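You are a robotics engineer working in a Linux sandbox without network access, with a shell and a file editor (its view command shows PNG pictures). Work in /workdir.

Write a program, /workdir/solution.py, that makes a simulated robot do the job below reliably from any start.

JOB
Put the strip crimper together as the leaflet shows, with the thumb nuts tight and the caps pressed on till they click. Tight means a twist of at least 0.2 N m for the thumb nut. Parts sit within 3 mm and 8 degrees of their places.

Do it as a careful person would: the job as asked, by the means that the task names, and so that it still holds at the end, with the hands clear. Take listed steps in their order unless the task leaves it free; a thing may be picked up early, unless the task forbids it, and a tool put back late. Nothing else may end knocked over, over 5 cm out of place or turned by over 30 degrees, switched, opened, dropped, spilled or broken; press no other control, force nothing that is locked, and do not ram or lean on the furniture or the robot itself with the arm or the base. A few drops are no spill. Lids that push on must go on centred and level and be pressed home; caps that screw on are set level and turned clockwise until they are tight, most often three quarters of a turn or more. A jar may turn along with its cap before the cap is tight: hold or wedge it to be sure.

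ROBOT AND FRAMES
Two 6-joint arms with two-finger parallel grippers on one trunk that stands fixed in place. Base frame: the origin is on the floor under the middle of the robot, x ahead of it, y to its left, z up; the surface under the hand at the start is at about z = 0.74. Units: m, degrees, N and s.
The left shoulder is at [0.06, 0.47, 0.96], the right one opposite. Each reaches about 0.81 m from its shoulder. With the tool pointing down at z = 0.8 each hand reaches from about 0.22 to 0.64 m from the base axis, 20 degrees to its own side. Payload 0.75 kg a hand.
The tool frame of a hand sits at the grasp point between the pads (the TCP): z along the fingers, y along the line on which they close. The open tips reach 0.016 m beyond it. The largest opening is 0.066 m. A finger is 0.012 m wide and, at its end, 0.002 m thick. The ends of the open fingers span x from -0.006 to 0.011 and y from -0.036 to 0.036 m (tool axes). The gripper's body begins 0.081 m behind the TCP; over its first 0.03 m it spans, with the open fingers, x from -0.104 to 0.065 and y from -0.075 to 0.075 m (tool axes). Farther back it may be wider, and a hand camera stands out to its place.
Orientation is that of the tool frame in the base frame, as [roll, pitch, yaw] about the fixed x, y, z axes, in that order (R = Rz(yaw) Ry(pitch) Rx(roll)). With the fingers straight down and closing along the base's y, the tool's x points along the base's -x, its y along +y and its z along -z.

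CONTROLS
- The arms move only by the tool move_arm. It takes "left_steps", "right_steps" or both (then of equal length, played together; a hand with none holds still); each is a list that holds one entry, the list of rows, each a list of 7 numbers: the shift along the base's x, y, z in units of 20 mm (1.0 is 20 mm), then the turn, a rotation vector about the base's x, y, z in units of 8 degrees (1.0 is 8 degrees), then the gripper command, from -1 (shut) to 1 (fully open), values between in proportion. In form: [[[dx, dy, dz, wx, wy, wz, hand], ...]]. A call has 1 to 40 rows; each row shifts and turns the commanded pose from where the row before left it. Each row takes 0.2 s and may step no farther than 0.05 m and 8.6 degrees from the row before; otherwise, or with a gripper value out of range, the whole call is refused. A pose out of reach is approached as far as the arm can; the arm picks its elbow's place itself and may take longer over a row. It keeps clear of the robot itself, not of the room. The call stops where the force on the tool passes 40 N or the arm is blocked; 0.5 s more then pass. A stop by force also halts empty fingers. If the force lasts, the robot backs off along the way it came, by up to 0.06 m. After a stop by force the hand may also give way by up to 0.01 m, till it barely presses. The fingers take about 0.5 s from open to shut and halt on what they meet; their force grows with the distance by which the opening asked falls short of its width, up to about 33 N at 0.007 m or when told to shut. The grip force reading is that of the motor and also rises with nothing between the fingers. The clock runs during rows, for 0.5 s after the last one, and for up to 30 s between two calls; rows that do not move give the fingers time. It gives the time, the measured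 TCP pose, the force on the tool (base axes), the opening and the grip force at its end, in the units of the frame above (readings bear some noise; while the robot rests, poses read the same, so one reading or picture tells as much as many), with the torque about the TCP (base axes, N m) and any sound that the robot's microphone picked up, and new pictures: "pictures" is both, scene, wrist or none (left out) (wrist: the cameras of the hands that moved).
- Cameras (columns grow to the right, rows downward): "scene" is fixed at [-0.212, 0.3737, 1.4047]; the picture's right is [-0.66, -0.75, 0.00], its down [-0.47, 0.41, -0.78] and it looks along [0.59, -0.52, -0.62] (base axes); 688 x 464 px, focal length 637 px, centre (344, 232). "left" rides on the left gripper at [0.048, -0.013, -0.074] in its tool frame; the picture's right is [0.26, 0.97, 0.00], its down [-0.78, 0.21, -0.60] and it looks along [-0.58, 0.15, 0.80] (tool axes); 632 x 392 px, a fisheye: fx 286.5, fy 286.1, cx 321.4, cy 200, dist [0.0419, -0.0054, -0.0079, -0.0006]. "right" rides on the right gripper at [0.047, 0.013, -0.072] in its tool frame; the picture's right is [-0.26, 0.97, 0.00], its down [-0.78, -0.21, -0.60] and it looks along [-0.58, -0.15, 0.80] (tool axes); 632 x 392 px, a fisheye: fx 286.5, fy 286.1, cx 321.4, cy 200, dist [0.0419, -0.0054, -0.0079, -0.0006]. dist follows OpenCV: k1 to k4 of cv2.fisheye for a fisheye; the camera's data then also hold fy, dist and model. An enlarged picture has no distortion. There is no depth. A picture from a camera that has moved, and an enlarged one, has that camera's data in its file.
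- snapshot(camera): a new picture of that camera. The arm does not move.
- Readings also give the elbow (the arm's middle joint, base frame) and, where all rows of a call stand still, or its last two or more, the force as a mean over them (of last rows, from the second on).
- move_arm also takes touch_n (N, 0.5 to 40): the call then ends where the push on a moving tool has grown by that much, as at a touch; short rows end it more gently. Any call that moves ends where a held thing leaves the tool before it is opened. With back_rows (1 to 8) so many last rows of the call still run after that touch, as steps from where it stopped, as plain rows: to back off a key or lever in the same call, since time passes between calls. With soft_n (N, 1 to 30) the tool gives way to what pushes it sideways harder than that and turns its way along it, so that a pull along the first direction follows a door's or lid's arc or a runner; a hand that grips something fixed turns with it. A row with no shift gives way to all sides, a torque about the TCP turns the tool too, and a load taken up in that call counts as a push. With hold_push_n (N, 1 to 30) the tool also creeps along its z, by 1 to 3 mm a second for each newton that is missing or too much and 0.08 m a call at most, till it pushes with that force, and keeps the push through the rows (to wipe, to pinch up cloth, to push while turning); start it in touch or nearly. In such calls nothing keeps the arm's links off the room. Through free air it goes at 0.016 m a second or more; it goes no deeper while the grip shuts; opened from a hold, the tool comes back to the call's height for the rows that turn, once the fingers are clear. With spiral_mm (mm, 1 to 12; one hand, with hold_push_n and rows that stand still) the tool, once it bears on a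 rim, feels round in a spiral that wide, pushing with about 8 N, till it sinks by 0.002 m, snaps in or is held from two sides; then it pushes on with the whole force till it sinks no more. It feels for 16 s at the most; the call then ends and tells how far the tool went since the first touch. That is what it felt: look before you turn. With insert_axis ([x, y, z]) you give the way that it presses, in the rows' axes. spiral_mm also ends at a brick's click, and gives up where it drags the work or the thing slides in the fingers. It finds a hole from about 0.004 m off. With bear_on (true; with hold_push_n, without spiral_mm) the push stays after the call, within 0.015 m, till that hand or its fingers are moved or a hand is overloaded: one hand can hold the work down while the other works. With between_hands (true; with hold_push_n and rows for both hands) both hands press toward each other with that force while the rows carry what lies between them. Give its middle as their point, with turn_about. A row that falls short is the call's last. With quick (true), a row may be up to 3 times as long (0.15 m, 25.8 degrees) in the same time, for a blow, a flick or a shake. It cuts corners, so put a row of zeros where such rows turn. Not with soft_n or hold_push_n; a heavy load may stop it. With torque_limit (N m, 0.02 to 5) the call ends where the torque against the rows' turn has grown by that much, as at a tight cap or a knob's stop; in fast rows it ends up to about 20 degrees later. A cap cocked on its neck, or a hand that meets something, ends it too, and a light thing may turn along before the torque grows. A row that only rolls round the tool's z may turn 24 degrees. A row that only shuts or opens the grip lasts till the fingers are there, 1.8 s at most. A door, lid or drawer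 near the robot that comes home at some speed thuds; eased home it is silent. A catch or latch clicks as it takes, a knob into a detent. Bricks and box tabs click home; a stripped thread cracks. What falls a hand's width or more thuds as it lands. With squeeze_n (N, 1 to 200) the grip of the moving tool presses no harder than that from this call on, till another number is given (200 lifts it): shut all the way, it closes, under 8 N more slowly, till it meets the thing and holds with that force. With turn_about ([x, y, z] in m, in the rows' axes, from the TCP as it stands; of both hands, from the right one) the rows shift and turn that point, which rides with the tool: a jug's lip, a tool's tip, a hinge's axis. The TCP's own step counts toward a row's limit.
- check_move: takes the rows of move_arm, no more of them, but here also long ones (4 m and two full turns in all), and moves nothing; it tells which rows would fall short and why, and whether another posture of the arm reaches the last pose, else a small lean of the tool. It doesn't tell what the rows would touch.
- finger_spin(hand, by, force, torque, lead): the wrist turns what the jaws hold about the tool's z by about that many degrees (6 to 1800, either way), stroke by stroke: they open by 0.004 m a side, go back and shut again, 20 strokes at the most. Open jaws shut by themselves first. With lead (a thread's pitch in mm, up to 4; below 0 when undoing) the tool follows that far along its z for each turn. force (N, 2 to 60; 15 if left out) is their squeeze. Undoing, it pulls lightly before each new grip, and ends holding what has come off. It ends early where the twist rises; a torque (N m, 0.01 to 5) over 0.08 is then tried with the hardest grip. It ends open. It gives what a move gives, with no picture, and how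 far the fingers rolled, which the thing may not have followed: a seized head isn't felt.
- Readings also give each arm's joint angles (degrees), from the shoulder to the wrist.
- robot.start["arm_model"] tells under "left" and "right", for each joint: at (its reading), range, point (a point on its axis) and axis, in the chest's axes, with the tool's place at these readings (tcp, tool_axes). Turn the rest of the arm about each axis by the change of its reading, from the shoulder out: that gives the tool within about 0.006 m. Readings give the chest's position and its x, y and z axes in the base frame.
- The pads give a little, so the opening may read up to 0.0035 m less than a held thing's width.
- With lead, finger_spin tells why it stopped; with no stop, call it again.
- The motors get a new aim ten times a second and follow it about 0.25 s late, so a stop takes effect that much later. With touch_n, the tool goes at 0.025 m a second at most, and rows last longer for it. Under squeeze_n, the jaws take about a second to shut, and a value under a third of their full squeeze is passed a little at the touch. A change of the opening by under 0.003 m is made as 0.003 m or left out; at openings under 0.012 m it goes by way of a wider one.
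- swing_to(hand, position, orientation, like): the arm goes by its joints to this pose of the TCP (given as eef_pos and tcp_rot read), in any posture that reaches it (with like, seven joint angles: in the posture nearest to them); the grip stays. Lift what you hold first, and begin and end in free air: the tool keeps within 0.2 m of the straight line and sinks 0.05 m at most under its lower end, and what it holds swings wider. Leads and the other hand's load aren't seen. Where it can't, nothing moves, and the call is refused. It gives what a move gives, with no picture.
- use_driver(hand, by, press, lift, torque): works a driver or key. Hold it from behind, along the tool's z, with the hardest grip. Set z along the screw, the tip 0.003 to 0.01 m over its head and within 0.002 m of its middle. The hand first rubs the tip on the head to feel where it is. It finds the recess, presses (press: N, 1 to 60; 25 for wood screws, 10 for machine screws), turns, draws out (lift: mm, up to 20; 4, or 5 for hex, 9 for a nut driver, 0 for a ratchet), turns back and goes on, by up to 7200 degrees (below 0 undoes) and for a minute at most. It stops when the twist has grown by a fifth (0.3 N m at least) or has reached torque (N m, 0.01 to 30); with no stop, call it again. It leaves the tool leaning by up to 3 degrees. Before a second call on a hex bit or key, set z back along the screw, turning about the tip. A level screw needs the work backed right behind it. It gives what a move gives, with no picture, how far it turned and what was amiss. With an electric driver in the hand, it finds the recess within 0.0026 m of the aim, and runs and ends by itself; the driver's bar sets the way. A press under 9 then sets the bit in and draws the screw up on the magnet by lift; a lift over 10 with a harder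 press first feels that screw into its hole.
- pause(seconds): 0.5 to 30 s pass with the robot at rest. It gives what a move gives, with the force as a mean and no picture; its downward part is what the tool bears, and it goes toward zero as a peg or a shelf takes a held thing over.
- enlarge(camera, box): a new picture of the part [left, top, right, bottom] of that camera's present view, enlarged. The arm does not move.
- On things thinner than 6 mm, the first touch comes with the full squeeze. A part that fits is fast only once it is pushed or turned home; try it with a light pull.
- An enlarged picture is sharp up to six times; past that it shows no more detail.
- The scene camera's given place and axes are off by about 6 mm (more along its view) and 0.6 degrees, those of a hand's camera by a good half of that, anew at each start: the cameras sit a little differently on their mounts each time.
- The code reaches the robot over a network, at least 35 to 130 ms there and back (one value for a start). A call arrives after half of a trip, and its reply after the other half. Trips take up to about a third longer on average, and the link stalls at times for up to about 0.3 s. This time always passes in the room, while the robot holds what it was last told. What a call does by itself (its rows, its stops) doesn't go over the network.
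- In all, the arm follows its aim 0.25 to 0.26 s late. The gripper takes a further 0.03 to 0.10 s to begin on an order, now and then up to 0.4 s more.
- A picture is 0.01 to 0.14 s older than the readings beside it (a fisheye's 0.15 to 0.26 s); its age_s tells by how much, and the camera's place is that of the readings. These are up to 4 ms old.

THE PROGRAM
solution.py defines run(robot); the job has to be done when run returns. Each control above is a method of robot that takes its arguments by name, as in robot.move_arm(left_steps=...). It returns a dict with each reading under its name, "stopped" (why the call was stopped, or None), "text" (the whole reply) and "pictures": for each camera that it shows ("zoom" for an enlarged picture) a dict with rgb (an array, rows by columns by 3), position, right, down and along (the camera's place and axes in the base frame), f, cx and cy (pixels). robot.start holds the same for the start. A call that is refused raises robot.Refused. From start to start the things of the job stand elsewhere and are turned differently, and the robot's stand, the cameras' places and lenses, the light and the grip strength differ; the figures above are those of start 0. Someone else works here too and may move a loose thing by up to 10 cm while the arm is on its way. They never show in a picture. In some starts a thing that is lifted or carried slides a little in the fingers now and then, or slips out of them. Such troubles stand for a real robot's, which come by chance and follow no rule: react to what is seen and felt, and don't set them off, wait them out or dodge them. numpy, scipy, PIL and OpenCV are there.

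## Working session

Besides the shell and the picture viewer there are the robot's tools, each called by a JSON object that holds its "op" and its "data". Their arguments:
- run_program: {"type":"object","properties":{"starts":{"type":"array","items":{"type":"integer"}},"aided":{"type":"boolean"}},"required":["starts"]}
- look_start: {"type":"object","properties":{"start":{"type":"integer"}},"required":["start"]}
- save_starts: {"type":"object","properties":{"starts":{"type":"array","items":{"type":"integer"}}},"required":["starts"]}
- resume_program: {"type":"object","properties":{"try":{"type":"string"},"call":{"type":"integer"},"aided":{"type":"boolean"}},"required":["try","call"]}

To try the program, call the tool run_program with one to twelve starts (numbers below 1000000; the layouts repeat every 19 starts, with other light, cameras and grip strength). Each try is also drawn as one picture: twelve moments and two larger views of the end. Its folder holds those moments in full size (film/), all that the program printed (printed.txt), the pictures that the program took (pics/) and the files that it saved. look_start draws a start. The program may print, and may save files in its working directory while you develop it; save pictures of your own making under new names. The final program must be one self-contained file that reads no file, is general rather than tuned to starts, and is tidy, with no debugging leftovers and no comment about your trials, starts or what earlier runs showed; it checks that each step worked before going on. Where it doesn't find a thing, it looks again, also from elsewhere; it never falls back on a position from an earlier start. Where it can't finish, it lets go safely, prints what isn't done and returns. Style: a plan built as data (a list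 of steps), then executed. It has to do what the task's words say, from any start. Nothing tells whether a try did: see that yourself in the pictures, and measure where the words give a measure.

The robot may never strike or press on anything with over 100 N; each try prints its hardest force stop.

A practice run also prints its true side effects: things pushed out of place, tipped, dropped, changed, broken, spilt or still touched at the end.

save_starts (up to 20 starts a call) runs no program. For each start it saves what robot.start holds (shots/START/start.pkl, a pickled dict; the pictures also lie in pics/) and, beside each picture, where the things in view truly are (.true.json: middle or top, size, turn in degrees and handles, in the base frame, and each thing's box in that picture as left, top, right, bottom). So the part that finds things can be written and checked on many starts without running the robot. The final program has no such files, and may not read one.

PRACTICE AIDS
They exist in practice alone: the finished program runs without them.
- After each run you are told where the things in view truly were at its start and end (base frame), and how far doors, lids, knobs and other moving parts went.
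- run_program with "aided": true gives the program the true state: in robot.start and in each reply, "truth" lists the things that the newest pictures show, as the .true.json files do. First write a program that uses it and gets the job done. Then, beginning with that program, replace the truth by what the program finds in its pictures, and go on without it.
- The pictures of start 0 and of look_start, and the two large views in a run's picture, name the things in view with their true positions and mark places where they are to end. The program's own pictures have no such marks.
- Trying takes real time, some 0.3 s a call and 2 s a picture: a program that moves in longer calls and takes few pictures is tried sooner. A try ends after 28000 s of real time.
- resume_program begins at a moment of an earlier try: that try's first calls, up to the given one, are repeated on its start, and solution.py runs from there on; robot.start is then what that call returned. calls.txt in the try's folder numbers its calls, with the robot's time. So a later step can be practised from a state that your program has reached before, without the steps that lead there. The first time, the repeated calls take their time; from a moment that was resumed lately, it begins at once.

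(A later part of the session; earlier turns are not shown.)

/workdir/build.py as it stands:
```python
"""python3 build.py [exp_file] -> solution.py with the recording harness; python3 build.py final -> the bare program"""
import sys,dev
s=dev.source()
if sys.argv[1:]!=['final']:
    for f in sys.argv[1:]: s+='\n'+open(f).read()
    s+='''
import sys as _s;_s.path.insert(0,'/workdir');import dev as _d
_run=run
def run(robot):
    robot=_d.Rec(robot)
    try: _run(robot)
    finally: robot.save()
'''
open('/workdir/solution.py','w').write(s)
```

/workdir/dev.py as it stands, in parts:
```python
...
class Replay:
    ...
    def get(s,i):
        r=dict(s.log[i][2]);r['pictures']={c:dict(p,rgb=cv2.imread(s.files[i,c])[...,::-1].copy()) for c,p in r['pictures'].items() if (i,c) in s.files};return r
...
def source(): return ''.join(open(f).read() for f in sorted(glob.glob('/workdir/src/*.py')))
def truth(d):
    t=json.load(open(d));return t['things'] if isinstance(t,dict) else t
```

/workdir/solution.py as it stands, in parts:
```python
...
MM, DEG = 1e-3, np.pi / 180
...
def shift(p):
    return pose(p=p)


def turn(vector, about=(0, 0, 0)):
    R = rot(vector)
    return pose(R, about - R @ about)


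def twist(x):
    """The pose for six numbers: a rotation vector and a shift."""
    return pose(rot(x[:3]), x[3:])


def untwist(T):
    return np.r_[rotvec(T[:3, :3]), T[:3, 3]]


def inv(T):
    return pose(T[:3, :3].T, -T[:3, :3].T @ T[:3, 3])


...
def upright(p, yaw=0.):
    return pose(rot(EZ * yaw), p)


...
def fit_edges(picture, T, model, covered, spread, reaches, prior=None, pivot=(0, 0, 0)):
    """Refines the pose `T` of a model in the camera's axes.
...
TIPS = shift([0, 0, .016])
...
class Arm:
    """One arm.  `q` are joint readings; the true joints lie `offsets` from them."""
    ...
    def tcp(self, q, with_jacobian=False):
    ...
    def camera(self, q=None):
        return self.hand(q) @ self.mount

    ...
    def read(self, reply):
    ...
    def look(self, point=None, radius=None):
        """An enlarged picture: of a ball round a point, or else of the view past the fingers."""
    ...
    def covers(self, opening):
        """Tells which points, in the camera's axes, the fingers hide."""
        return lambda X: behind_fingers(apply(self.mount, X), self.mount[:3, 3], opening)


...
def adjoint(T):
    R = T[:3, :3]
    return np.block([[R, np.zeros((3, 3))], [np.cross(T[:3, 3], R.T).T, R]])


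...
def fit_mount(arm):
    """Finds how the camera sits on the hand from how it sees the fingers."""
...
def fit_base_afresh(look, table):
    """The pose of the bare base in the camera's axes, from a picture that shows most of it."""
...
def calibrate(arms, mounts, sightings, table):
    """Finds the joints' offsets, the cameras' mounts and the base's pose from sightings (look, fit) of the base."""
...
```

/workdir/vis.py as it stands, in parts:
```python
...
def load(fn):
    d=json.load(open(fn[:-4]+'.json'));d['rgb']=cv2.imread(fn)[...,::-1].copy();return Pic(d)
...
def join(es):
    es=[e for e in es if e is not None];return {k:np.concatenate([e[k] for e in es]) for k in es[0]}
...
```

{"op": "run_program", "data": {"starts": [2,3,5,6,11,16]}}

```text
start 2: the program ran to its end; ended at 64 s after 47 calls; force stops 0; side effects: none; picture: runs/011_start2/film.png
truly, at the start (base frame, m): crimper base middle [0.486, -0.12, 0.784], turned -22.0 degrees; steel bush middle [0.566, 0.067, 0.761], turned -84.0 degrees; bronze collar middle [0.417, 0.052, 0.748], turned -84.0 degrees; spacer sleeve middle [0.307, 0.207, 0.757], turned -126.0 degrees; guide roller middle [0.483, 0.249, 0.759], turned 102.0 degrees; bronze collar middle [0.405, -0.295, 0.748], turned -90.0 degrees; spacer sleeve middle [0.405, -0.347, 0.761], turned -90.0 degrees; guide roller middle [0.371, -0.516, 0.755], turned -84.0 degrees; plain fluted roller middle [0.49, 0.069, 0.756], turned -84.0 degrees; driving roller middle [0.472, -0.305, 0.767], turned -90.0 degrees; bridge plate middle [0.56, -0.375, 0.756], turned -90.0 degrees; turning knob middle [0.472, -0.385, 0.754], turned -90.0 degrees; guide cap middle [0.463, 0.356, 0.746], turned 178.0 degrees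; guide cap middle [0.469, -0.434, 0.75], turned 161.0 degrees; thumb nut middle [0.393, 0.244, 0.751], turned -160.0 degrees; thumb nut middle [0.422, 0.143, 0.751], turned 72.0 degrees
truly, at the end (base frame, m): crimper base middle [0.486, -0.12, 0.784], turned -22.0 degrees; bronze collar middle [0.417, 0.052, 0.748], turned -84.0 degrees; spacer sleeve middle [0.307, 0.207, 0.757], turned -126.0 degrees; guide roller middle [0.483, 0.249, 0.759], turned 102.0 degrees; bronze collar middle [0.405, -0.295, 0.748], turned -90.0 degrees; spacer sleeve middle [0.405, -0.347, 0.761], turned -90.0 degrees; guide roller middle [0.371, -0.516, 0.755], turned -84.0 degrees; plain fluted roller middle [0.49, 0.069, 0.756], turned -84.0 degrees; driving roller middle [0.472, -0.305, 0.767], turned -90.0 degrees; bridge plate middle [0.56, -0.375, 0.756], turned -90.0 degrees; turning knob middle [0.472, -0.385, 0.754], turned -90.0 degrees; guide cap middle [0.463, 0.356, 0.746], turned 178.0 degrees; guide cap middle [0.469, -0.434, 0.75], turned 161.0 degrees; thumb nut middle [0.393, 0.244, 0.751], turned -160.0 degrees; thumb nut middle [0.422, 0.143, 0.751], turned 72.0 degrees; axle cap middle [0.516, -0.49, 0.751], turned -174.0 degrees
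mount 0.99 [ 0.1 -0.3 -0.3 -5.8 -1.  -0.6]
mount 1.0 [ 0.1 -0.1 -0.3 -0.4 -0.7 -0. ]
r 0.87 501; r 0.92 514; r 0.51 448; r 0.19 511; r 0.31 375; r 0.94 482; the right camera cannot be brought to see [ 0.5  -0.13  0.76]
the right camera cannot be brought to see [ 0.5  -0.13  0.76]
l 0.86 512; l 0.86 509; l 0.87 490; 
base [ 0.4981 -0.1239  0.7553] -22.7 [array([-1.8, -1.2,  2.1,  3.6, -3. ,  3.3]), array([-1. , -0.1,  0.4,  2.3, -2.8, -4.8])]
lag [[0.49, 0.71, -0.09, -0.59, -0.39, 1.14], [-0.08, 0.8, 0.71, 0.26, 0.29, -0.08]]
swing [-0.01  0.07  0.11 -0.    0.04 -0.01]
lag [[-0.04, -0.56, -0.61, 0.09, 0.19, 0.12], [0.09, 0.72, 0.56, 0.22, 0.43, 0.07]]

start 3: the program ran to its end; ended at 77 s after 51 calls; force stops 0; side effects: none; picture: runs/011_start3/film.png
truly, at the start (base frame, m): crimper base middle [0.435, -0.255, 0.784], turned -56.0 degrees; bronze collar middle [0.405, -0.065, 0.748], turned -90.0 degrees; spacer sleeve middle [0.31, 0.035, 0.757], turned 145.0 degrees; guide roller middle [0.308, 0.079, 0.755], turned -166.0 degrees; bronze collar middle [0.405, -0.445, 0.748], turned -90.0 degrees; spacer sleeve middle [0.405, -0.497, 0.761], turned -90.0 degrees; guide roller middle [0.366, -0.596, 0.759], turned -15.0 degrees; plain fluted roller middle [0.48, -0.055, 0.756], turned -90.0 degrees; driving roller middle [0.472, -0.455, 0.767], turned -90.0 degrees; bridge plate middle [0.56, -0.525, 0.756], turned -90.0 degrees; turning knob middle [0.472, -0.535, 0.754], turned -90.0 degrees; guide cap middle [0.321, 0.18, 0.746], turned 46.0 degrees; guide cap middle [0.381, -0.541, 0.75], turned -36.0 degrees; thumb nut middle [0.419, 0.106, 0.751], turned 176.0 degrees; thumb nut middle [0.419, 0.045, 0.751], turned -7.0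 degrees; thumb nut middle [0.561, 0.165, 0.747], turned 69.0 degrees
truly, at the end (base frame, m): crimper base middle [0.435, -0.255, 0.784], turned -56.0 degrees; bronze collar middle [0.405, -0.065, 0.748], turned -90.0 degrees; spacer sleeve middle [0.31, 0.035, 0.757], turned 145.0 degrees; guide roller middle [0.308, 0.079, 0.755], turned -166.0 degrees; bronze collar middle [0.405, -0.445, 0.748], turned -90.0 degrees; spacer sleeve middle [0.405, -0.497, 0.761], turned -90.0 degrees; guide roller middle [0.366, -0.596, 0.759], turned -15.0 degrees; plain fluted roller middle [0.48, -0.055, 0.756], turned -90.0 degrees; driving roller middle [0.472, -0.455, 0.767], turned -90.0 degrees; bridge plate middle [0.56, -0.525, 0.756], turned -90.0 degrees; turning knob middle [0.472, -0.535, 0.754], turned -90.0 degrees; guide cap middle [0.321, 0.18, 0.746], turned 46.0 degrees; guide cap middle [0.381, -0.541, 0.75], turned -36.0 degrees; thumb nut middle [0.419, 0.106, 0.751], turned 176.0 degrees; thumb nut middle [0.419, 0.045, 0.751], turned -7.0 degrees; thumb nut middle [0.561, 0.165, 0.747], turned 69.0 degrees
mount 1.0 [-0.1 -0.1 -0.1 -1.4  5.4  2.3]
mount 1.0 [-0.1 -0.1 -0.  -0.4 -0.2 -4.9]
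r 0.71 509; r 0.79 513; r 0.38 404; r 0.81 490; r 0.52 419; r 0.85 491; r 0.9 490; r 0.78 440; l 0.89 499; l 0.85 505; l 0.85 504; 
base [ 0.4492 -0.2527  0.758 ] -55.8 [array([-2.9,  0.8, -2. ,  6.9, -0.3,  1.1]), array([-1.3, -1.2,  1.8,  2.1, -1.9,  4.1])]
lag [[-0.01, 0.81, -0.24, -0.49, -0.72, 0.12], [-0.27, 0.56, 0.49, -0.24, 0.02, -0.33]]
swing [ 0.02  0.06  0.07 -0.01 -0.13  0.04]
lag [[-0.19, -0.96, -0.28, -0.14, 0.0, -0.46], [0.16, 0.7, 0.6, 0.01, 0.38, 0.18]]

start 5: the program ran to its end; ended at 80 s after 51 calls; force stops 0; side effects: none; picture: runs/011_start5/film.png
truly, at the start (base frame, m): crimper base middle [0.324, -0.247, 0.784], turned -50.0 degrees; steel bush middle [0.455, -0.065, 0.761], turned -90.0 degrees; bronze collar middle [0.305, -0.065, 0.748], turned -90.0 degrees; spacer sleeve middle [0.348, 0.211, 0.757], turned -102.0 degrees; guide roller middle [0.41, 0.195, 0.755], turned 71.0 degrees; bronze collar middle [0.295, -0.441, 0.748], turned -89.0 degrees; spacer sleeve middle [0.296, -0.493, 0.761], turned -89.0 degrees; guide roller middle [0.318, -0.533, 0.759], turned 159.0 degrees; plain fluted roller middle [0.38, -0.055, 0.756], turned -90.0 degrees; driving roller middle [0.362, -0.449, 0.767], turned -89.0 degrees; bridge plate middle [0.451, -0.518, 0.756], turned -89.0 degrees; turning knob middle [0.391, -0.715, 0.75], turned -4.0 degrees; guide cap middle [0.388, 0.006, 0.75], turned -29.0 degrees; guide cap middle [0.408, -0.607, 0.75], turned -150.0 degrees; thumb nut middle [0.348, 0.033, 0.751], turned 112.0 degrees; thumb nut middle [0.373, 0.115, 0.751], turned -54.0 degrees
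truly, at the end (base frame, m): crimper base middle [0.324, -0.247, 0.784], turned -50.0 degrees; steel bush middle [0.455, -0.065, 0.761], turned -90.0 degrees; bronze collar middle [0.305, -0.065, 0.748], turned -90.0 degrees; spacer sleeve middle [0.348, 0.211, 0.757], turned -102.0 degrees; guide roller middle [0.41, 0.195, 0.755], turned 71.0 degrees; bronze collar middle [0.295, -0.441, 0.748], turned -89.0 degrees; spacer sleeve middle [0.296, -0.493, 0.761], turned -89.0 degrees; guide roller middle [0.318, -0.533, 0.759], turned 159.0 degrees; plain fluted roller middle [0.38, -0.055, 0.756], turned -90.0 degrees; driving roller middle [0.362, -0.449, 0.767], turned -89.0 degrees; bridge plate middle [0.451, -0.518, 0.756], turned -89.0 degrees; turning knob middle [0.391, -0.715, 0.75], turned -4.0 degrees; guide cap middle [0.388, 0.006, 0.75], turned -29.0 degrees; guide cap middle [0.408, -0.607, 0.75], turned -150.0 degrees; thumb nut middle [0.348, 0.033, 0.751], turned 112.0 degrees; thumb nut middle [0.373, 0.115, 0.751], turned -54.0 degrees
mount 0.94 [ 0.1 -0.  -0.1  0.3 -1.4 -0.6]
mount 0.9797979797979798 [-0.2 -0.2  0.  -3.6 -2.   0.1]
r 0.82 515; r 0.88 511; r 0.44 439; r 0.84 514; r 0.84 479; r 0.91 458; r 0.88 472; r 0.89 481; l 0.85 491; l 0.8 503; l 0.78 504; 
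base [ 0.3274 -0.2463  0.759 ] -50.3 [array([ 0.7,  0.6, -1.3, -2.3,  1.1, -1.8]), array([ 0.5, -0.4,  0.9, -2.4, -0.6, -1.3])]
lag [[0.26, 0.59, -0.25, -0.0, -0.24, 0.63], [-0.11, 0.61, 0.82, -0.3, -0.16, -0.06]]
swing [-0.03  0.14  0.04  0.06 -0.1   0.03]
lag [[0.01, -0.58, -0.49, -0.05, -0.03, 0.14], [0.2, 0.51, 0.33, -0.1, 0.09, 0.25]]

start 6: the program ran to its end; ended at 80 s after 51 calls; force stops 0; side effects: none; picture: runs/011_start6/film.png
truly, at the start (base frame, m): crimper base middle [0.375, -0.108, 0.784], turned -77.0 degrees; steel bush middle [0.505, 0.085, 0.761], turned -90.0 degrees; bronze collar middle [0.355, 0.085, 0.748], turned -90.0 degrees; spacer sleeve middle [0.36, 0.215, 0.761], turned -60.0 degrees; guide roller middle [0.32, 0.176, 0.759], turned 12.0 degrees; bronze collar middle [0.355, -0.295, 0.748], turned -90.0 degrees; spacer sleeve middle [0.355, -0.347, 0.761], turned -90.0 degrees; guide roller middle [0.342, -0.436, 0.759], turned -105.0 degrees; plain fluted roller middle [0.43, 0.095, 0.756], turned -90.0 degrees; driving roller middle [0.422, -0.305, 0.767], turned -90.0 degrees; bridge plate middle [0.51, -0.375, 0.756], turned -90.0 degrees; turning knob middle [0.442, -0.477, 0.754], turned 9.0 degrees; guide cap middle [0.394, 0.241, 0.75], turned -11.0 degrees; guide cap middle [0.417, -0.419, 0.75], turned -177.0 degrees; thumb nut middle [0.448, 0.245, 0.751], turned 138.0 degrees; thumb nut middle [0.37, 0.347, 0.747], turned -78.0 degrees
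truly, at the end (base frame, m): crimper base middle [0.375, -0.108, 0.784], turned -77.0 degrees; steel bush middle [0.505, 0.085, 0.761], turned -90.0 degrees; bronze collar middle [0.355, 0.085, 0.748], turned -90.0 degrees; spacer sleeve middle [0.36, 0.215, 0.761], turned -60.0 degrees; guide roller middle [0.32, 0.176, 0.759], turned 12.0 degrees; bronze collar middle [0.355, -0.295, 0.748], turned -90.0 degrees; spacer sleeve middle [0.355, -0.347, 0.761], turned -90.0 degrees; guide roller middle [0.342, -0.436, 0.759], turned -105.0 degrees; plain fluted roller middle [0.43, 0.095, 0.756], turned -90.0 degrees; driving roller middle [0.422, -0.305, 0.767], turned -90.0 degrees; bridge plate middle [0.51, -0.375, 0.756], turned -90.0 degrees; turning knob middle [0.442, -0.477, 0.754], turned 9.0 degrees; guide cap middle [0.394, 0.241, 0.75], turned -11.0 degrees; guide cap middle [0.417, -0.419, 0.75], turned -177.0 degrees; thumb nut middle [0.448, 0.245, 0.751], turned 138.0 degrees; thumb nut middle [0.37, 0.347, 0.747], turned -78.0 degrees
mount 1.0 [ 0.1 -0.3 -0.2 -0.7 -1.  -2.7]
mount 1.0 [-0.1 -0.2 -0.  -1.2 -1.9 -1.2]
r 0.76 508; r 0.91 503; r 0.44 456; r 0.94 512; r 0.95 485; r 0.97 399; r 0.94 433; r 0.92 485; l 0.83 511; l 0.9 493; l 0.88 505; 
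base [ 0.3804 -0.1093  0.7575] -77.6 [array([-1.2,  0.2, -0.8,  1.5,  1.1, -2.3]), array([-0.3, -0.7,  1.1,  0.9, -2.4, -1.6])]
lag [[0.49, 0.9, -0.03, -1.0, -0.65, 0.95], [-0.16, 0.86, 0.93, -0.19, -0.04, 0.03]]
swing [ 0.04  0.14  0.04 -0.3  -0.02  0.29]
lag [[0.1, -0.57, -0.55, -0.26, 0.06, 0.02], [0.22, 0.49, 0.4, -0.22, 0.24, 0.22]]

start 11: the program ran to its end; ended at 79 s after 51 calls; force stops 0; side effects: none; picture: runs/011_start11/film.png
truly, at the start (base frame, m): crimper base middle [0.422, -0.1, 0.784], turned 64.0 degrees; steel bush middle [0.505, 0.085, 0.761], turned -90.0 degrees; bronze collar middle [0.355, 0.085, 0.748], turned -90.0 degrees; spacer sleeve middle [0.367, 0.352, 0.757], turned -35.0 degrees; guide roller middle [0.317, 0.191, 0.759], turned -114.0 degrees; bronze collar middle [0.318, -0.287, 0.748], turned -89.0 degrees; spacer sleeve middle [0.319, -0.339, 0.761], turned -89.0 degrees; guide roller middle [0.311, -0.455, 0.759], turned -75.0 degrees; plain fluted roller middle [0.43, 0.095, 0.756], turned -90.0 degrees; driving roller middle [0.385, -0.296, 0.767], turned -89.0 degrees; bridge plate middle [0.475, -0.363, 0.756], turned -89.0 degrees; turning knob middle [0.373, -0.422, 0.754], turned -107.0 degrees; guide cap middle [0.425, 0.155, 0.75], turned -120.0 degrees; guide cap middle [0.34, -0.539, 0.746], turned 112.0 degrees; thumb nut middle [0.28, 0.346, 0.747], turned -47.0 degrees; thumb nut middle [0.423, 0.248, 0.751], turned -147.0 degrees
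truly, at the end (base frame, m): crimper base middle [0.422, -0.1, 0.784], turned 64.0 degrees; steel bush middle [0.505, 0.085, 0.761], turned -90.0 degrees; bronze collar middle [0.355, 0.085, 0.748], turned -90.0 degrees; spacer sleeve middle [0.367, 0.352, 0.757], turned -35.0 degrees; guide roller middle [0.317, 0.191, 0.759], turned -114.0 degrees; bronze collar middle [0.318, -0.287, 0.748], turned -89.0 degrees; spacer sleeve middle [0.319, -0.339, 0.761], turned -89.0 degrees; guide roller middle [0.311, -0.455, 0.759], turned -75.0 degrees; plain fluted roller middle [0.43, 0.095, 0.756], turned -90.0 degrees; driving roller middle [0.385, -0.296, 0.767], turned -89.0 degrees; bridge plate middle [0.475, -0.363, 0.756], turned -89.0 degrees; turning knob middle [0.373, -0.422, 0.754], turned -107.0 degrees; guide cap middle [0.425, 0.155, 0.75], turned -120.0 degrees; guide cap middle [0.34, -0.539, 0.746], turned 112.0 degrees; thumb nut middle [0.28, 0.346, 0.747], turned -47.0 degrees; thumb nut middle [0.423, 0.248, 0.751], turned -147.0 degrees
mount 0.9696969696969697 [-0.2 -0.3  0.2 -4.2 -2.9  1.5]
mount 1.0 [ 0.  -0.  -0.3 -2.8  0.5  0.7]
r 0.85 512; r 0.9 491; r 0.92 492; r 0.89 500; r 0.94 512; r 0.92 439; r 0.87 397; r 0.85 427; l 0.87 510; l 0.83 509; l 0.88 487; 
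base [ 0.4344 -0.1069  0.7567] 62.4 [array([-1.9, -0.5,  0.9,  2. , -1.5, -0.7]), array([-1.6, -0.1,  0. ,  4.5, -2.9,  2.4])]
lag [[0.39, 0.45, -0.05, -0.79, 0.14, 0.69], [-0.1, 0.67, 0.88, -0.18, 0.54, 0.01]]
swing [ 0.08  0.16  0.12 -0.18  0.05  0.26]
lag [[-0.05, -0.73, -0.45, -0.01, -0.03, -0.31], [0.08, 0.64, 0.46, 0.06, 0.21, 0.07]]

start 16: the program ran to its end; ended at 83 s after 51 calls; force stops 0; side effects: none; picture: runs/011_start16/film.png
truly, at the start (base frame, m): crimper base middle [0.446, -0.309, 0.784], turned 103.0 degrees; steel bush middle [0.491, -0.122, 0.761], turned -90.0 degrees; bronze collar middle [0.341, -0.124, 0.748], turned -90.0 degrees; spacer sleeve middle [0.377, 0.03, 0.761], turned -41.0 degrees; guide roller middle [0.312, 0.0, 0.759], turned 102.0 degrees; bronze collar middle [0.355, -0.495, 0.748], turned -90.0 degrees; spacer sleeve middle [0.355, -0.547, 0.761], turned -90.0 degrees; guide roller middle [0.38, -0.622, 0.759], turned 86.0 degrees; plain fluted roller middle [0.415, -0.113, 0.756], turned -90.0 degrees; driving roller middle [0.422, -0.505, 0.767], turned -90.0 degrees; bridge plate middle [0.51, -0.575, 0.756], turned -90.0 degrees; turning knob middle [0.341, -0.741, 0.75], turned -173.0 degrees; guide cap middle [0.447, 0.151, 0.746], turned 126.0 degrees; guide cap middle [0.518, -0.736, 0.746], turned -168.0 degrees; thumb nut middle [0.39, -0.049, 0.751], turned -93.0 degrees; thumb nut middle [0.302, -0.043, 0.751], turned -13.0 degrees
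truly, at the end (base frame, m): crimper base middle [0.446, -0.309, 0.784], turned 103.0 degrees; steel bush middle [0.491, -0.122, 0.761], turned -90.0 degrees; bronze collar middle [0.341, -0.124, 0.748], turned -90.0 degrees; spacer sleeve middle [0.377, 0.03, 0.761], turned -41.0 degrees; guide roller middle [0.312, 0.0, 0.759], turned 102.0 degrees; bronze collar middle [0.355, -0.495, 0.748], turned -90.0 degrees; spacer sleeve middle [0.355, -0.547, 0.761], turned -90.0 degrees; guide roller middle [0.38, -0.622, 0.759], turned 86.0 degrees; plain fluted roller middle [0.415, -0.113, 0.756], turned -90.0 degrees; driving roller middle [0.422, -0.505, 0.767], turned -90.0 degrees; bridge plate middle [0.51, -0.575, 0.756], turned -90.0 degrees; turning knob middle [0.341, -0.741, 0.75], turned -173.0 degrees; guide cap middle [0.447, 0.151, 0.746], turned 126.0 degrees; guide cap middle [0.518, -0.736, 0.746], turned -168.0 degrees; thumb nut middle [0.39, -0.049, 0.751], turned -93.0 degrees; thumb nut middle [0.302, -0.043, 0.751], turned -13.0 degrees
mount 1.0 [ 0.2  0.  -0.1 -0.8 -0.8  0.5]
mount 1.0 [ 0.2 -0.2 -0.  -9.2  0.5  4.3]
r 0.77 513; r 0.83 513; r 0.9 440; r 0.85 512; r 0.83 479; r 0.88 445; r 0.19 383; r 0.89 508; l 0.82 508; l 0.83 493; l 0.85 494; 
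base [ 0.455  -0.3097  0.7576] 103.4 [array([ 0.5, -0.3, -0. , -1.4, -1.8, -0.9]), array([-1.3, -0.8,  1.5,  2.6, -1.6,  1.5])]
lag [[0.47, 0.52, -0.18, -0.68, -0.37, 0.72], [-0.17, 0.61, 0.75, -0.3, -0.3, -0.19]]
swing [-0.03  0.18 -0.01  0.02  0.05 -0.04]
lag [[0.04, -0.88, -0.25, -0.12, -0.25, 0.19], [0.21, 0.61, 0.43, 0.07, 0.21, 0.14]]
```

```bash
cd /workdir
cat > t10.py <<'E'
import dev,pickle,sys;exec(dev.source())
D={}
for s in(2,3,5,6,11,16):
    rb=dev.Replay(f'runs/011_start{s}');arms={k:Arm(rb,k) for k in('right','left')};mounts={};S=[];looks=[]
    for i,(n,kw,r) in enumerate(rb.log):
        if n!='enlarge':continue
        a=arms[kw['camera']];a.read(rb.log[i-1][2]);rb.i=i-1
        if r['tag'] is None: m=mounts[a.side]=fit_mount(a);a.mount=inv(m.T)
        elif r['tag']=='survey':looks.append(a.look())
        else:l=a.look();S.append((l,fit_base_afresh(l,.74)))
    A=list(arms.values());M=list(mounts.values());base=calibrate(A,M,[x for x in S if x[1].match>.65],.74)
    S=[(l,fit_edges(l.picture,inv(l.arm.camera(l.q))@base,base_model,l.arm.covers(l.opening),[.02]*3+[.005]*3,(16,8,4,3,2))) for l,f in S]
    print(s,[round(f.match,2) for l,f in S])
    tb=[t for t in dev.truth(f'shots/{s}/pics/000_right.true.json') if t['name']=='crimper base'][0]
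    D[s]=dict(S=[(l.arm.side,l.q,f.T,f.info) for l,f in S],M=[(m.T,m.info) for m in M],tb=tb)
pickle.dump(D,open('tmp/cal.pkl','wb'))
E
python3 t10.py; cat > t11.py <<'E'
import dev,pickle,sys;exec(dev.source())
D=pickle.load(open('tmp/cal.pkl','rb'))
def whiten(c):return np.linalg.cholesky(np.linalg.inv(c)).T
def go(s,opts):
    d=D[s];rb=dev.Replay(f'runs/011_start{s}');arms={k:Arm(rb,k) for k in('right','left')};wob=np.diag([.08*DEG]*3+[.4*MM]*3)**2
    W=[whiten(np.linalg.inv(i)+adjoint(inv(T))@wob@adjoint(inv(T)).T) for _,q,T,i in d['S']];tb=d['tb'];N=26
    sig=np.r_[[3*DEG]*6,[1]*6,[opts.get('sag',1e-6)]*2,opts.get('wsag',1e-6),[opts.get('tip',1e-6)]*3,[opts.get('tipr',1e-6)]*2,[opts.get('root',1e-6)]*3,[opts.get('rootr',1e-6)]*2,opts.get('gain',1e-6)]
    def cam(side,q,x):
        k=int(side=='left');o=x[4+N*k:4+N*k+N]*sig;a=arms[side];T,J=a.tcp(q,True)
        dq=o[:6].copy();fore=-np.sin(q[1]+q[2]-np.pi/2+np.pi/2)*0
        # gravity levers
        th=q[1]+q[2];lean=np.pi-th-q[4];r1=.3*np.sin(q[1])+.06*np.cos(q[1]);r2=.3*np.sin(th);r3=.12*np.sin(lean)
        dq[1]+=o[12]*(r1+.7*r2+.4*r3);dq[2]+=o[13]*(r2+.6*r3);dq[4]+=o[14]*r3;dq[5]+=o[25]*q[5]
        return shift(o[20:23])@turn([o[23],o[24],0],a.shoulder)@a.tcp(q+dq)@TIPS@twist(np.r_[o[18:20],0,o[15:18]])@inv(d['M'][k][0]@twist(x[4+N*k+6:4+N*k+12]*.001))
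    def errs(x):
        B=upright([tb['centre'][0]+x[0]*MM,tb['centre'][1]+x[1]*MM,.756+x[2]*MM],(tb['yaw']+x[3])*DEG)
        return [untwist(inv(cam(side,q,x)@T)@B) for side,q,T,i in d['S']]
    def f(x):
        t=[w@e for w,e in zip(W,errs(x))]
        for k in(0,1):
            o=x[4+N*k:4+N*k+N];t+=[o[:6],np.linalg.cholesky(d['M'][k][1]).T@o[6:12]*.001,o[12:]]
        return np.concatenate(t+[x[2:3]/3,x[:2]*opts.get('truth',0)])
    r=least_squares(f,np.zeros(4+2*N),method='lm',max_nfev=600);o=r.x[4:4+N]*sig;e=np.array(errs(r.x))[[a[0]=='right' for a in d['S']]]
    return f"{s:2d} chi2 {2*r.cost:5.0f} base {r.x[:4].round(1)} rms {(np.sqrt((e[:,:3]**2).mean())/DEG).round(2)} {(np.sqrt((e[:,3:]**2).mean())/MM).round(2)} off {(o[:6]/DEG).round(1)} "+' '.join(f'{k} {v.round(1)}' for k,v in dict(sag=o[12:14]/DEG,wsag=o[14]/DEG,tip=o[15:18]/MM,tipr=o[18:20]/DEG,root=o[20:23]/MM,rootr=o[23:25]/DEG,gain=o[25]*100).items() if k in opts)
for opts in eval(sys.argv[1]):
    print(opts)
    for s in D:print(go(s,opts))
E
time python3 t11.py "[{},dict(sag=.1,wsag=.3),dict(tip=.003,tipr=.01),dict(sag=.1,wsag=.3,tip=.003,tipr=.01)]"
```

```text
2 [0.87, 0.92, 0.9, 0.83, 0.53, 0.95, 0.86, 0.85, 0.87]
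3 [0.71, 0.8, 0.86, 0.81, 0.85, 0.85, 0.9, 0.78, 0.9, 0.85, 0.85]
5 [0.82, 0.88, 0.87, 0.84, 0.84, 0.91, 0.89, 0.89, 0.86, 0.79, 0.79]
6 [0.77, 0.91, 0.89, 0.95, 0.95, 0.97, 0.94, 0.93, 0.83, 0.89, 0.88]
11 [0.85, 0.9, 0.91, 0.89, 0.94, 0.92, 0.86, 0.85, 0.87, 0.83, 0.88]
16 [0.77, 0.83, 0.9, 0.85, 0.83, 0.88, 0.86, 0.88, 0.82, 0.83, 0.86]
{}
 2 chi2   279 base [12.5 -1.2  0.2 -0.6] rms 0.13 1.53 off [-1.7 -0.5  0.6  3.4 -2.1  3.4] 
 3 chi2   429 base [11.2  1.2  3.6 -0.2] rms 0.12 1.53 off [-2.9 -0.1 -0.9  6.9 -0.7  1.5] 
 5 chi2   322 base [ 2.4  0.3  3.9 -0.3] rms 0.07 1.4 off [ 0.8  0.3 -1.1 -2.3  1.1 -1.7] 
 6 chi2   398 base [ 4.2 -1.4  2.2 -0.7] rms 0.11 1.55 off [-1.  -0.  -0.6  1.6  0.9 -2. ] 
11 chi2   397 base [11.6 -6.3  1.1 -1.6] rms 0.07 1.55 off [-1.9 -0.5  0.9  2.  -1.5 -0.6] 
16 chi2   371 base [10.3  1.8  3.1  0.4] rms 0.06 1.53 off [ 0.7  0.1 -0.8 -1.4 -1.6 -0.7] 
{'sag': 0.1, 'wsag': 0.3}
 2 chi2   274 base [12.5 -1.3 -0.9 -0.6] rms 0.14 1.49 off [-1.7 -0.1  0.   3.4 -2.4  3.5] sag [-0.9  2.7] wsag -5.7
 3 chi2   418 base [11.4  1.4  4.2 -0.2] rms 0.12 1.5 off [-2.9 -0.2  0.8  6.9 -0.6  1.5] sag [ 0.3 -6.7] wsag 0.7
 5 chi2   313 base [ 3.4  1.3  3.  -0.3] rms 0.09 1.36 off [ 0.8  1.2 -1.3 -2.3  1.  -1.7] sag [-1.8 -0.2] wsag -1.1
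 6 chi2   375 base [ 4.3 -0.2  0.8 -0.7] rms 0.11 1.51 off [-1.   0.5  2.1  1.6  0.8 -2. ] sag [ -0.6 -10.3] wsag -2.9
11 chi2   387 base [10.8 -5.3  1.5 -1.5] rms 0.08 1.51 off [-1.7 -0.9  3.2  2.  -1.4 -0.6] sag [ 0.8 -8.1] wsag -0.8
16 chi2   363 base [11.2  2.2  2.8  0.4] rms 0.07 1.5 off [ 0.7  0.6  0.  -1.3 -1.5 -0.7] sag [-0.7 -4. ] wsag 0.4
{'tip': 0.003, 'tipr': 0.01}
 2 chi2    97 base [ 9.   2.8 -1.4 -0.2] rms 0.12 0.86 off [-1.2  0.1 -0.2  3.5 -1.9  3.4] tip [3.5 0.1 0.4] tipr [-0.2  0.1]
 3 chi2    51 base [ 9.8  2.9  1.8 -0.3] rms 0.09 0.37 off [-2.7  0.2 -0.8  7.  -1.1  1.6] tip [ 3.4  0.1 -1.1] tipr [-0.1  0.1]
 5 chi2    17 base [ 1.  -2.8  0.7 -0.2] rms 0.05 0.12 off [ 0.6  0.2 -0.4 -2.3  0.5 -2.1] tip [ 3.4 -0.1 -0.2] tipr [0.  0.2]
 6 chi2    48 base [ 4.2 -1.7 -0.2 -0.6] rms 0.11 0.26 off [-1.1  0.3 -0.8  1.6  0.8 -2.3] tip [3.3 0.1 0.3] tipr [-0.2  0.1]
11 chi2    43 base [12.2 -5.8 -1.4 -1.4] rms 0.07 0.41 off [-1.9  0.   0.2  2.  -1.4 -0.8] tip [ 3.3 -0.2  0.4] tipr [-0.  -0.2]
16 chi2    16 base [8.6 1.5 0.5 0.5] rms 0.05 0.15 off [ 0.7  0.2 -0.4 -1.3 -2.  -0.8] tip [ 3.5 -0.  -0.5] tipr [0.1 0.2]
{'sag': 0.1, 'wsag': 0.3, 'tip': 0.003, 'tipr': 0.01}
 2 chi2    94 base [ 8.2  2.8 -1.  -0.2] rms 0.12 0.84 off [-1.1 -0.1 -1.4  3.5 -2.   3.4] sag [-0.  5.] wsag 0.2 tip [3.5 0.  0.5] tipr [-0.2  0.1]
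 3 chi2    49 base [ 9.1  2.8  2.5 -0.3] rms 0.09 0.36 off [-2.7 -0.2 -0.4  7.  -1.   1.6] sag [ 0.7 -1. ] wsag 0.0 tip [ 3.4  0.  -1.1] tipr [-0.1  0.1]
 5 chi2    16 base [ 0.6 -2.6  1.  -0.1] rms 0.05 0.12 off [ 0.7  0.1 -0.2 -2.3  0.5 -2.1] sag [ 0.3 -0.4] wsag 0.2 tip [ 3.4 -0.1 -0.3] tipr [0.  0.2]
 6 chi2    45 base [ 3.8 -0.6 -0.8 -0.5] rms 0.11 0.25 off [-0.9  0.7 -0.5  1.6  0.7 -2.3] sag [-0.5 -1.5] wsag -1.5 tip [ 3.3  0.1 -0. ] tipr [-0.2  0.1]
11 chi2    43 base [11.1 -4.5 -1.5 -1.3] rms 0.07 0.41 off [-1.7  0.1 -0.   2.  -1.4 -0.8] sag [-0.1  0.9] wsag -0.0 tip [ 3.3 -0.1  0.3] tipr [-0.  -0.2]
16 chi2    16 base [8.2 1.4 0.9 0.5] rms 0.05 0.15 off [ 0.8 -0.  -0.3 -1.3 -1.9 -0.8] sag [ 0.5 -0.3] wsag 0.8 tip [ 3.5 -0.  -0.4] tipr [0.1 0.3]
real	0m28.661s
user	0m28.613s
sys	0m0.095s
```

```bash
cd /workdir && sed -i 's/^TIPS = .*/TIPS = shift([.0034, 0, .016])     # the hand in the axes of the TCP/' src/3_shapes.py && python3 t10.py >/dev/null && cat >> t11.py <<'E'
E
sed -i 's/^    return f"{s:2d} chi2/    if opts.get("v"):print(np.c_[np.array(errs(r.x))\/([DEG]*3+[MM]*3),[np.degrees(a[1]) for a in d["S"]]].round(1))\n&/' t11.py && python3 t11.py "[dict(root=.01,rootr=.01),dict(gain=.01)]" | cut -c1-170;  python3 t11.py "[dict(v=1)]" | sed -n '2,36p'
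```

```text
{'root': 0.01, 'rootr': 0.01}
 2 chi2    27 base [ 8.7 -0.5 -0.2 -0.3] rms 0.07 0.3 off [-1.  -0.1 -0.5  3.4 -1.6  3.8] root [ 0.3 -4.  -1. ] rootr [-0.1  0.2]
 3 chi2    32 base [ 8.2  1.6 -0.3  0.3] rms 0.06 0.33 off [-2.1 -0.4 -0.7  6.7 -1.1  1.7] root [ 0.9 -4.7 -0.8] rootr [0.1 0.6]
 5 chi2    12 base [ 0.8 -1.4 -0.1 -0.1] rms 0.04 0.13 off [ 0.7 -0.  -0.4 -2.3  0.5 -2.1] root [ 0.1  1.1 -0.6] rootr [-0.2  0.2]
 6 chi2    38 base [ 3.  -1.5 -0.2 -0.2] rms 0.1 0.15 off [-0.7  0.1 -0.8  1.3  0.8 -2.2] root [ 0.5 -1.5 -0.4] rootr [-0.   0.4]
11 chi2    25 base [ 7.8 -4.6 -0.3 -0.9] rms 0.06 0.22 off [-1.2  0.5  0.2  2.3 -1.4 -0.7] root [ 0.2 -3.9  1.1] rootr [-0.  -0.5]
16 chi2    15 base [ 7.5 -0.6 -0.3  0.5] rms 0.05 0.17 off [ 0.7  0.  -0.4 -1.3 -2.  -0.8] root [-1.2 -1.8 -0.3] rootr [-0.1  0.2]
{'gain': 0.01}
 2 chi2    39 base [10.1  1.1  0.8 -0.3] rms 0.08 0.35 off [-1.4  0.1 -0.5  3.5 -1.6  3.4] gain 0.1
 3 chi2    65 base [8.1 4.9 0.2 0.2] rms 0.1 0.42 off [-2.4  0.2 -0.6  7.  -1.1  1.6] gain -0.0
 5 chi2    22 base [ 0.7 -2.   0.3 -0.1] rms 0.05 0.12 off [ 0.7  0.3 -0.4 -2.3  0.5 -2. ] gain -0.0
 6 chi2    43 base [ 3.2 -0.9  0.2 -0.3] rms 0.1 0.26 off [-0.9  0.3 -0.8  1.5  0.8 -2.3] gain -0.1
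11 chi2    55 base [10.6 -4.1 -1.2 -1.1] rms 0.07 0.44 off [-1.6  0.1  0.2  2.  -1.4 -0.9] gain -0.0
16 chi2    19 base [ 8.3  1.8 -0.2  0.6] rms 0.05 0.17 off [ 0.8  0.2 -0.4 -1.3 -2.  -0.9] gain -0.0
[[  0.    0.1  -0.   -0.6  -0.4  -0.3  44.   31.3  54.7   0.2  96.7   3.5]
 [ -0.    0.1  -0.1  -0.4  -0.7  -0.1  41.8  45.2  44.    2.6  90.8  74.5]
 [  0.1   0.    0.1   0.1  -0.    0.1  38.6  20.3  98.4   1.4  48.5   0.1]
 [  0.1  -0.   -0.1   0.3   0.9   0.1  38.7  42.8  47.6  -9.9  93.1 -67.9]
 [ -0.1   0.    0.2  -0.1   0.    0.   36.4  36.2  71.    0.6  74.  -31.9]
 [  0.1  -0.   -0.    0.1   0.2  -0.   38.2  47.   49.    3.4  88.9  30.9]
 [  0.2   0.   -0.1  -0.6   0.2   0.   57.1  31.3  54.6  -0.5  80.    2.7]
 [ -0.1   0.2  -0.    0.6   0.7   0.6  41.7  24.4  63.2  12.3  77.  -37.7]
 [ -0.1  -0.   -0.   -0.3  -0.4  -0.3  69.2  26.9  70.9 -16.   61.8  39.1]]
 2 chi2    40 base [10.   1.5  0.3 -0.3] rms 0.08 0.35 off [-1.3  0.1 -0.5  3.5 -1.7  3.5] 
[[  -0.1    0.    -0.2    0.5   -0.6   -0.5   27.2   27.2   60.6    0.6  109.8    2.4]
 [  -0.1    0.1    0.     0.2   -0.5    0.    25.    20.7   86.2    8.6   77.6   67.2]
 [   0.1    0.2    0.1   -0.5   -0.1    0.3   25.8   -0.8  126.8    1.3   38.6   -0.4]
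 [   0.3    0.1   -0.1   -0.8    1.3    0.2   26.9   17.7   91.    -9.6   76.7  -64.7]
 [   0.     0.     0.1    0.1   -0.1    0.5   23.4   15.7  104.5    0.3   59.9  -32.4]
 [  -0.1   -0.1    0.1    0.2   -0.4   -0.3   21.1   33.7   75.3    7.7   87.8   25.2]
 [  -0.2   -0.     0.     0.3   -0.2   -0.4   14.4   30.    83.4    9.2   74.5 -123.8]
 [   0.     0.1    0.    -0.4    0.2    0.3   36.5   28.2   85.5  -10.9   70.2  123.8]
 [   0.    -0.    -0.1    0.    -0.8   -0.2   66.2   43.1   44.1   -1.1   69.     3.5]
 [  -0.     0.1   -0.2    0.1    1.3   -0.4   50.1   42.4   41.1   15.8   77.3  -37.6]
 [  -0.2   -0.     0.1   -1.1   -0.3    0.2   77.5   44.    46.6  -18.9   62.5   38.5]]
 3 chi2    76 base [8.9 2.6 0.9 0. ] rms 0.11 0.45 off [-2.7  0.1 -0.6  7.  -1.1  1.4] 
[[   0.     0.1   -0.    -0.1    0.1   -0.2   44.6   15.3   79.9    0.9  105.7    3.6]
 [  -0.    -0.    -0.     0.2    0.     0.1   41.4    6.2  107.6    8.5   70.2   66.3]
 [   0.    -0.    -0.1    0.2   -0.1   -0.1   44.1  -14.8  142.5    0.6   37.     2.3]
 [  -0.    -0.    -0.1   -0.1   -0.    -0.    44.6    2.5  113.    -9.7   69.9  -63. ]
 [   0.    -0.1   -0.     0.1    0.1   -0.1   40.2    2.1  124.     0.6   54.1  -32.4]
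 [   0.     0.1    0.1   -0.1   -0.    -0.    38.1   19.9   99.5    7.6   77.7   24. ]
 [  -0.    -0.1   -0.     0.1    0.    -0.1   28.6   15.8  107.8    9.3   64.9 -127.8]
 [  -0.     0.     0.    -0.1    0.2    0.3   54.1   15.7  106.2  -10.9   61.9  127. ]
 [   0.1    0.     0.1    0.4   -0.    -0.2   73.6   32.2   54.    -0.5   79.2    3.5]
 [   0.2    0.     0.1   -0.1    0.2    1.    57.7   25.6   62.4   12.1   77.1  -38.1]
 [   0.    -0.    -0.1   -0.1    0.2   -0.6   85.2   28.    70.1  -16.1   60.8   39.6]]
 5 chi2    23 base [ 0.6 -1.9  0.1 -0.1] rms 0.05 0.12 off [ 0.7  0.3 -0.4 -2.3  0.4 -2. ] 
[[   0.     0.    -0.1    0.3    0.2    0.4   57.7   37.5   43.1    0.8  114.4    3.6]
```

```bash
cd /workdir && python3 - <<'E'
import dev,cv2,numpy as np
ims=[]
for s in(16,2):
    rb=dev.Replay(f'runs/011_start{s}')
    ims.append([cv2.resize(cv2.imread(rb.files[i,'zoom']),(470,470),interpolation=cv2.INTER_AREA) for i,l in enumerate(rb.log) if l[2].get('tag')=='survey'])
ims=ims[0]+ims[1];cv2.imwrite('tmp/m.png',np.vstack([np.hstack(ims[i:i+4]) for i in(0,4,8)]))
E
```

```text
(no output)
```

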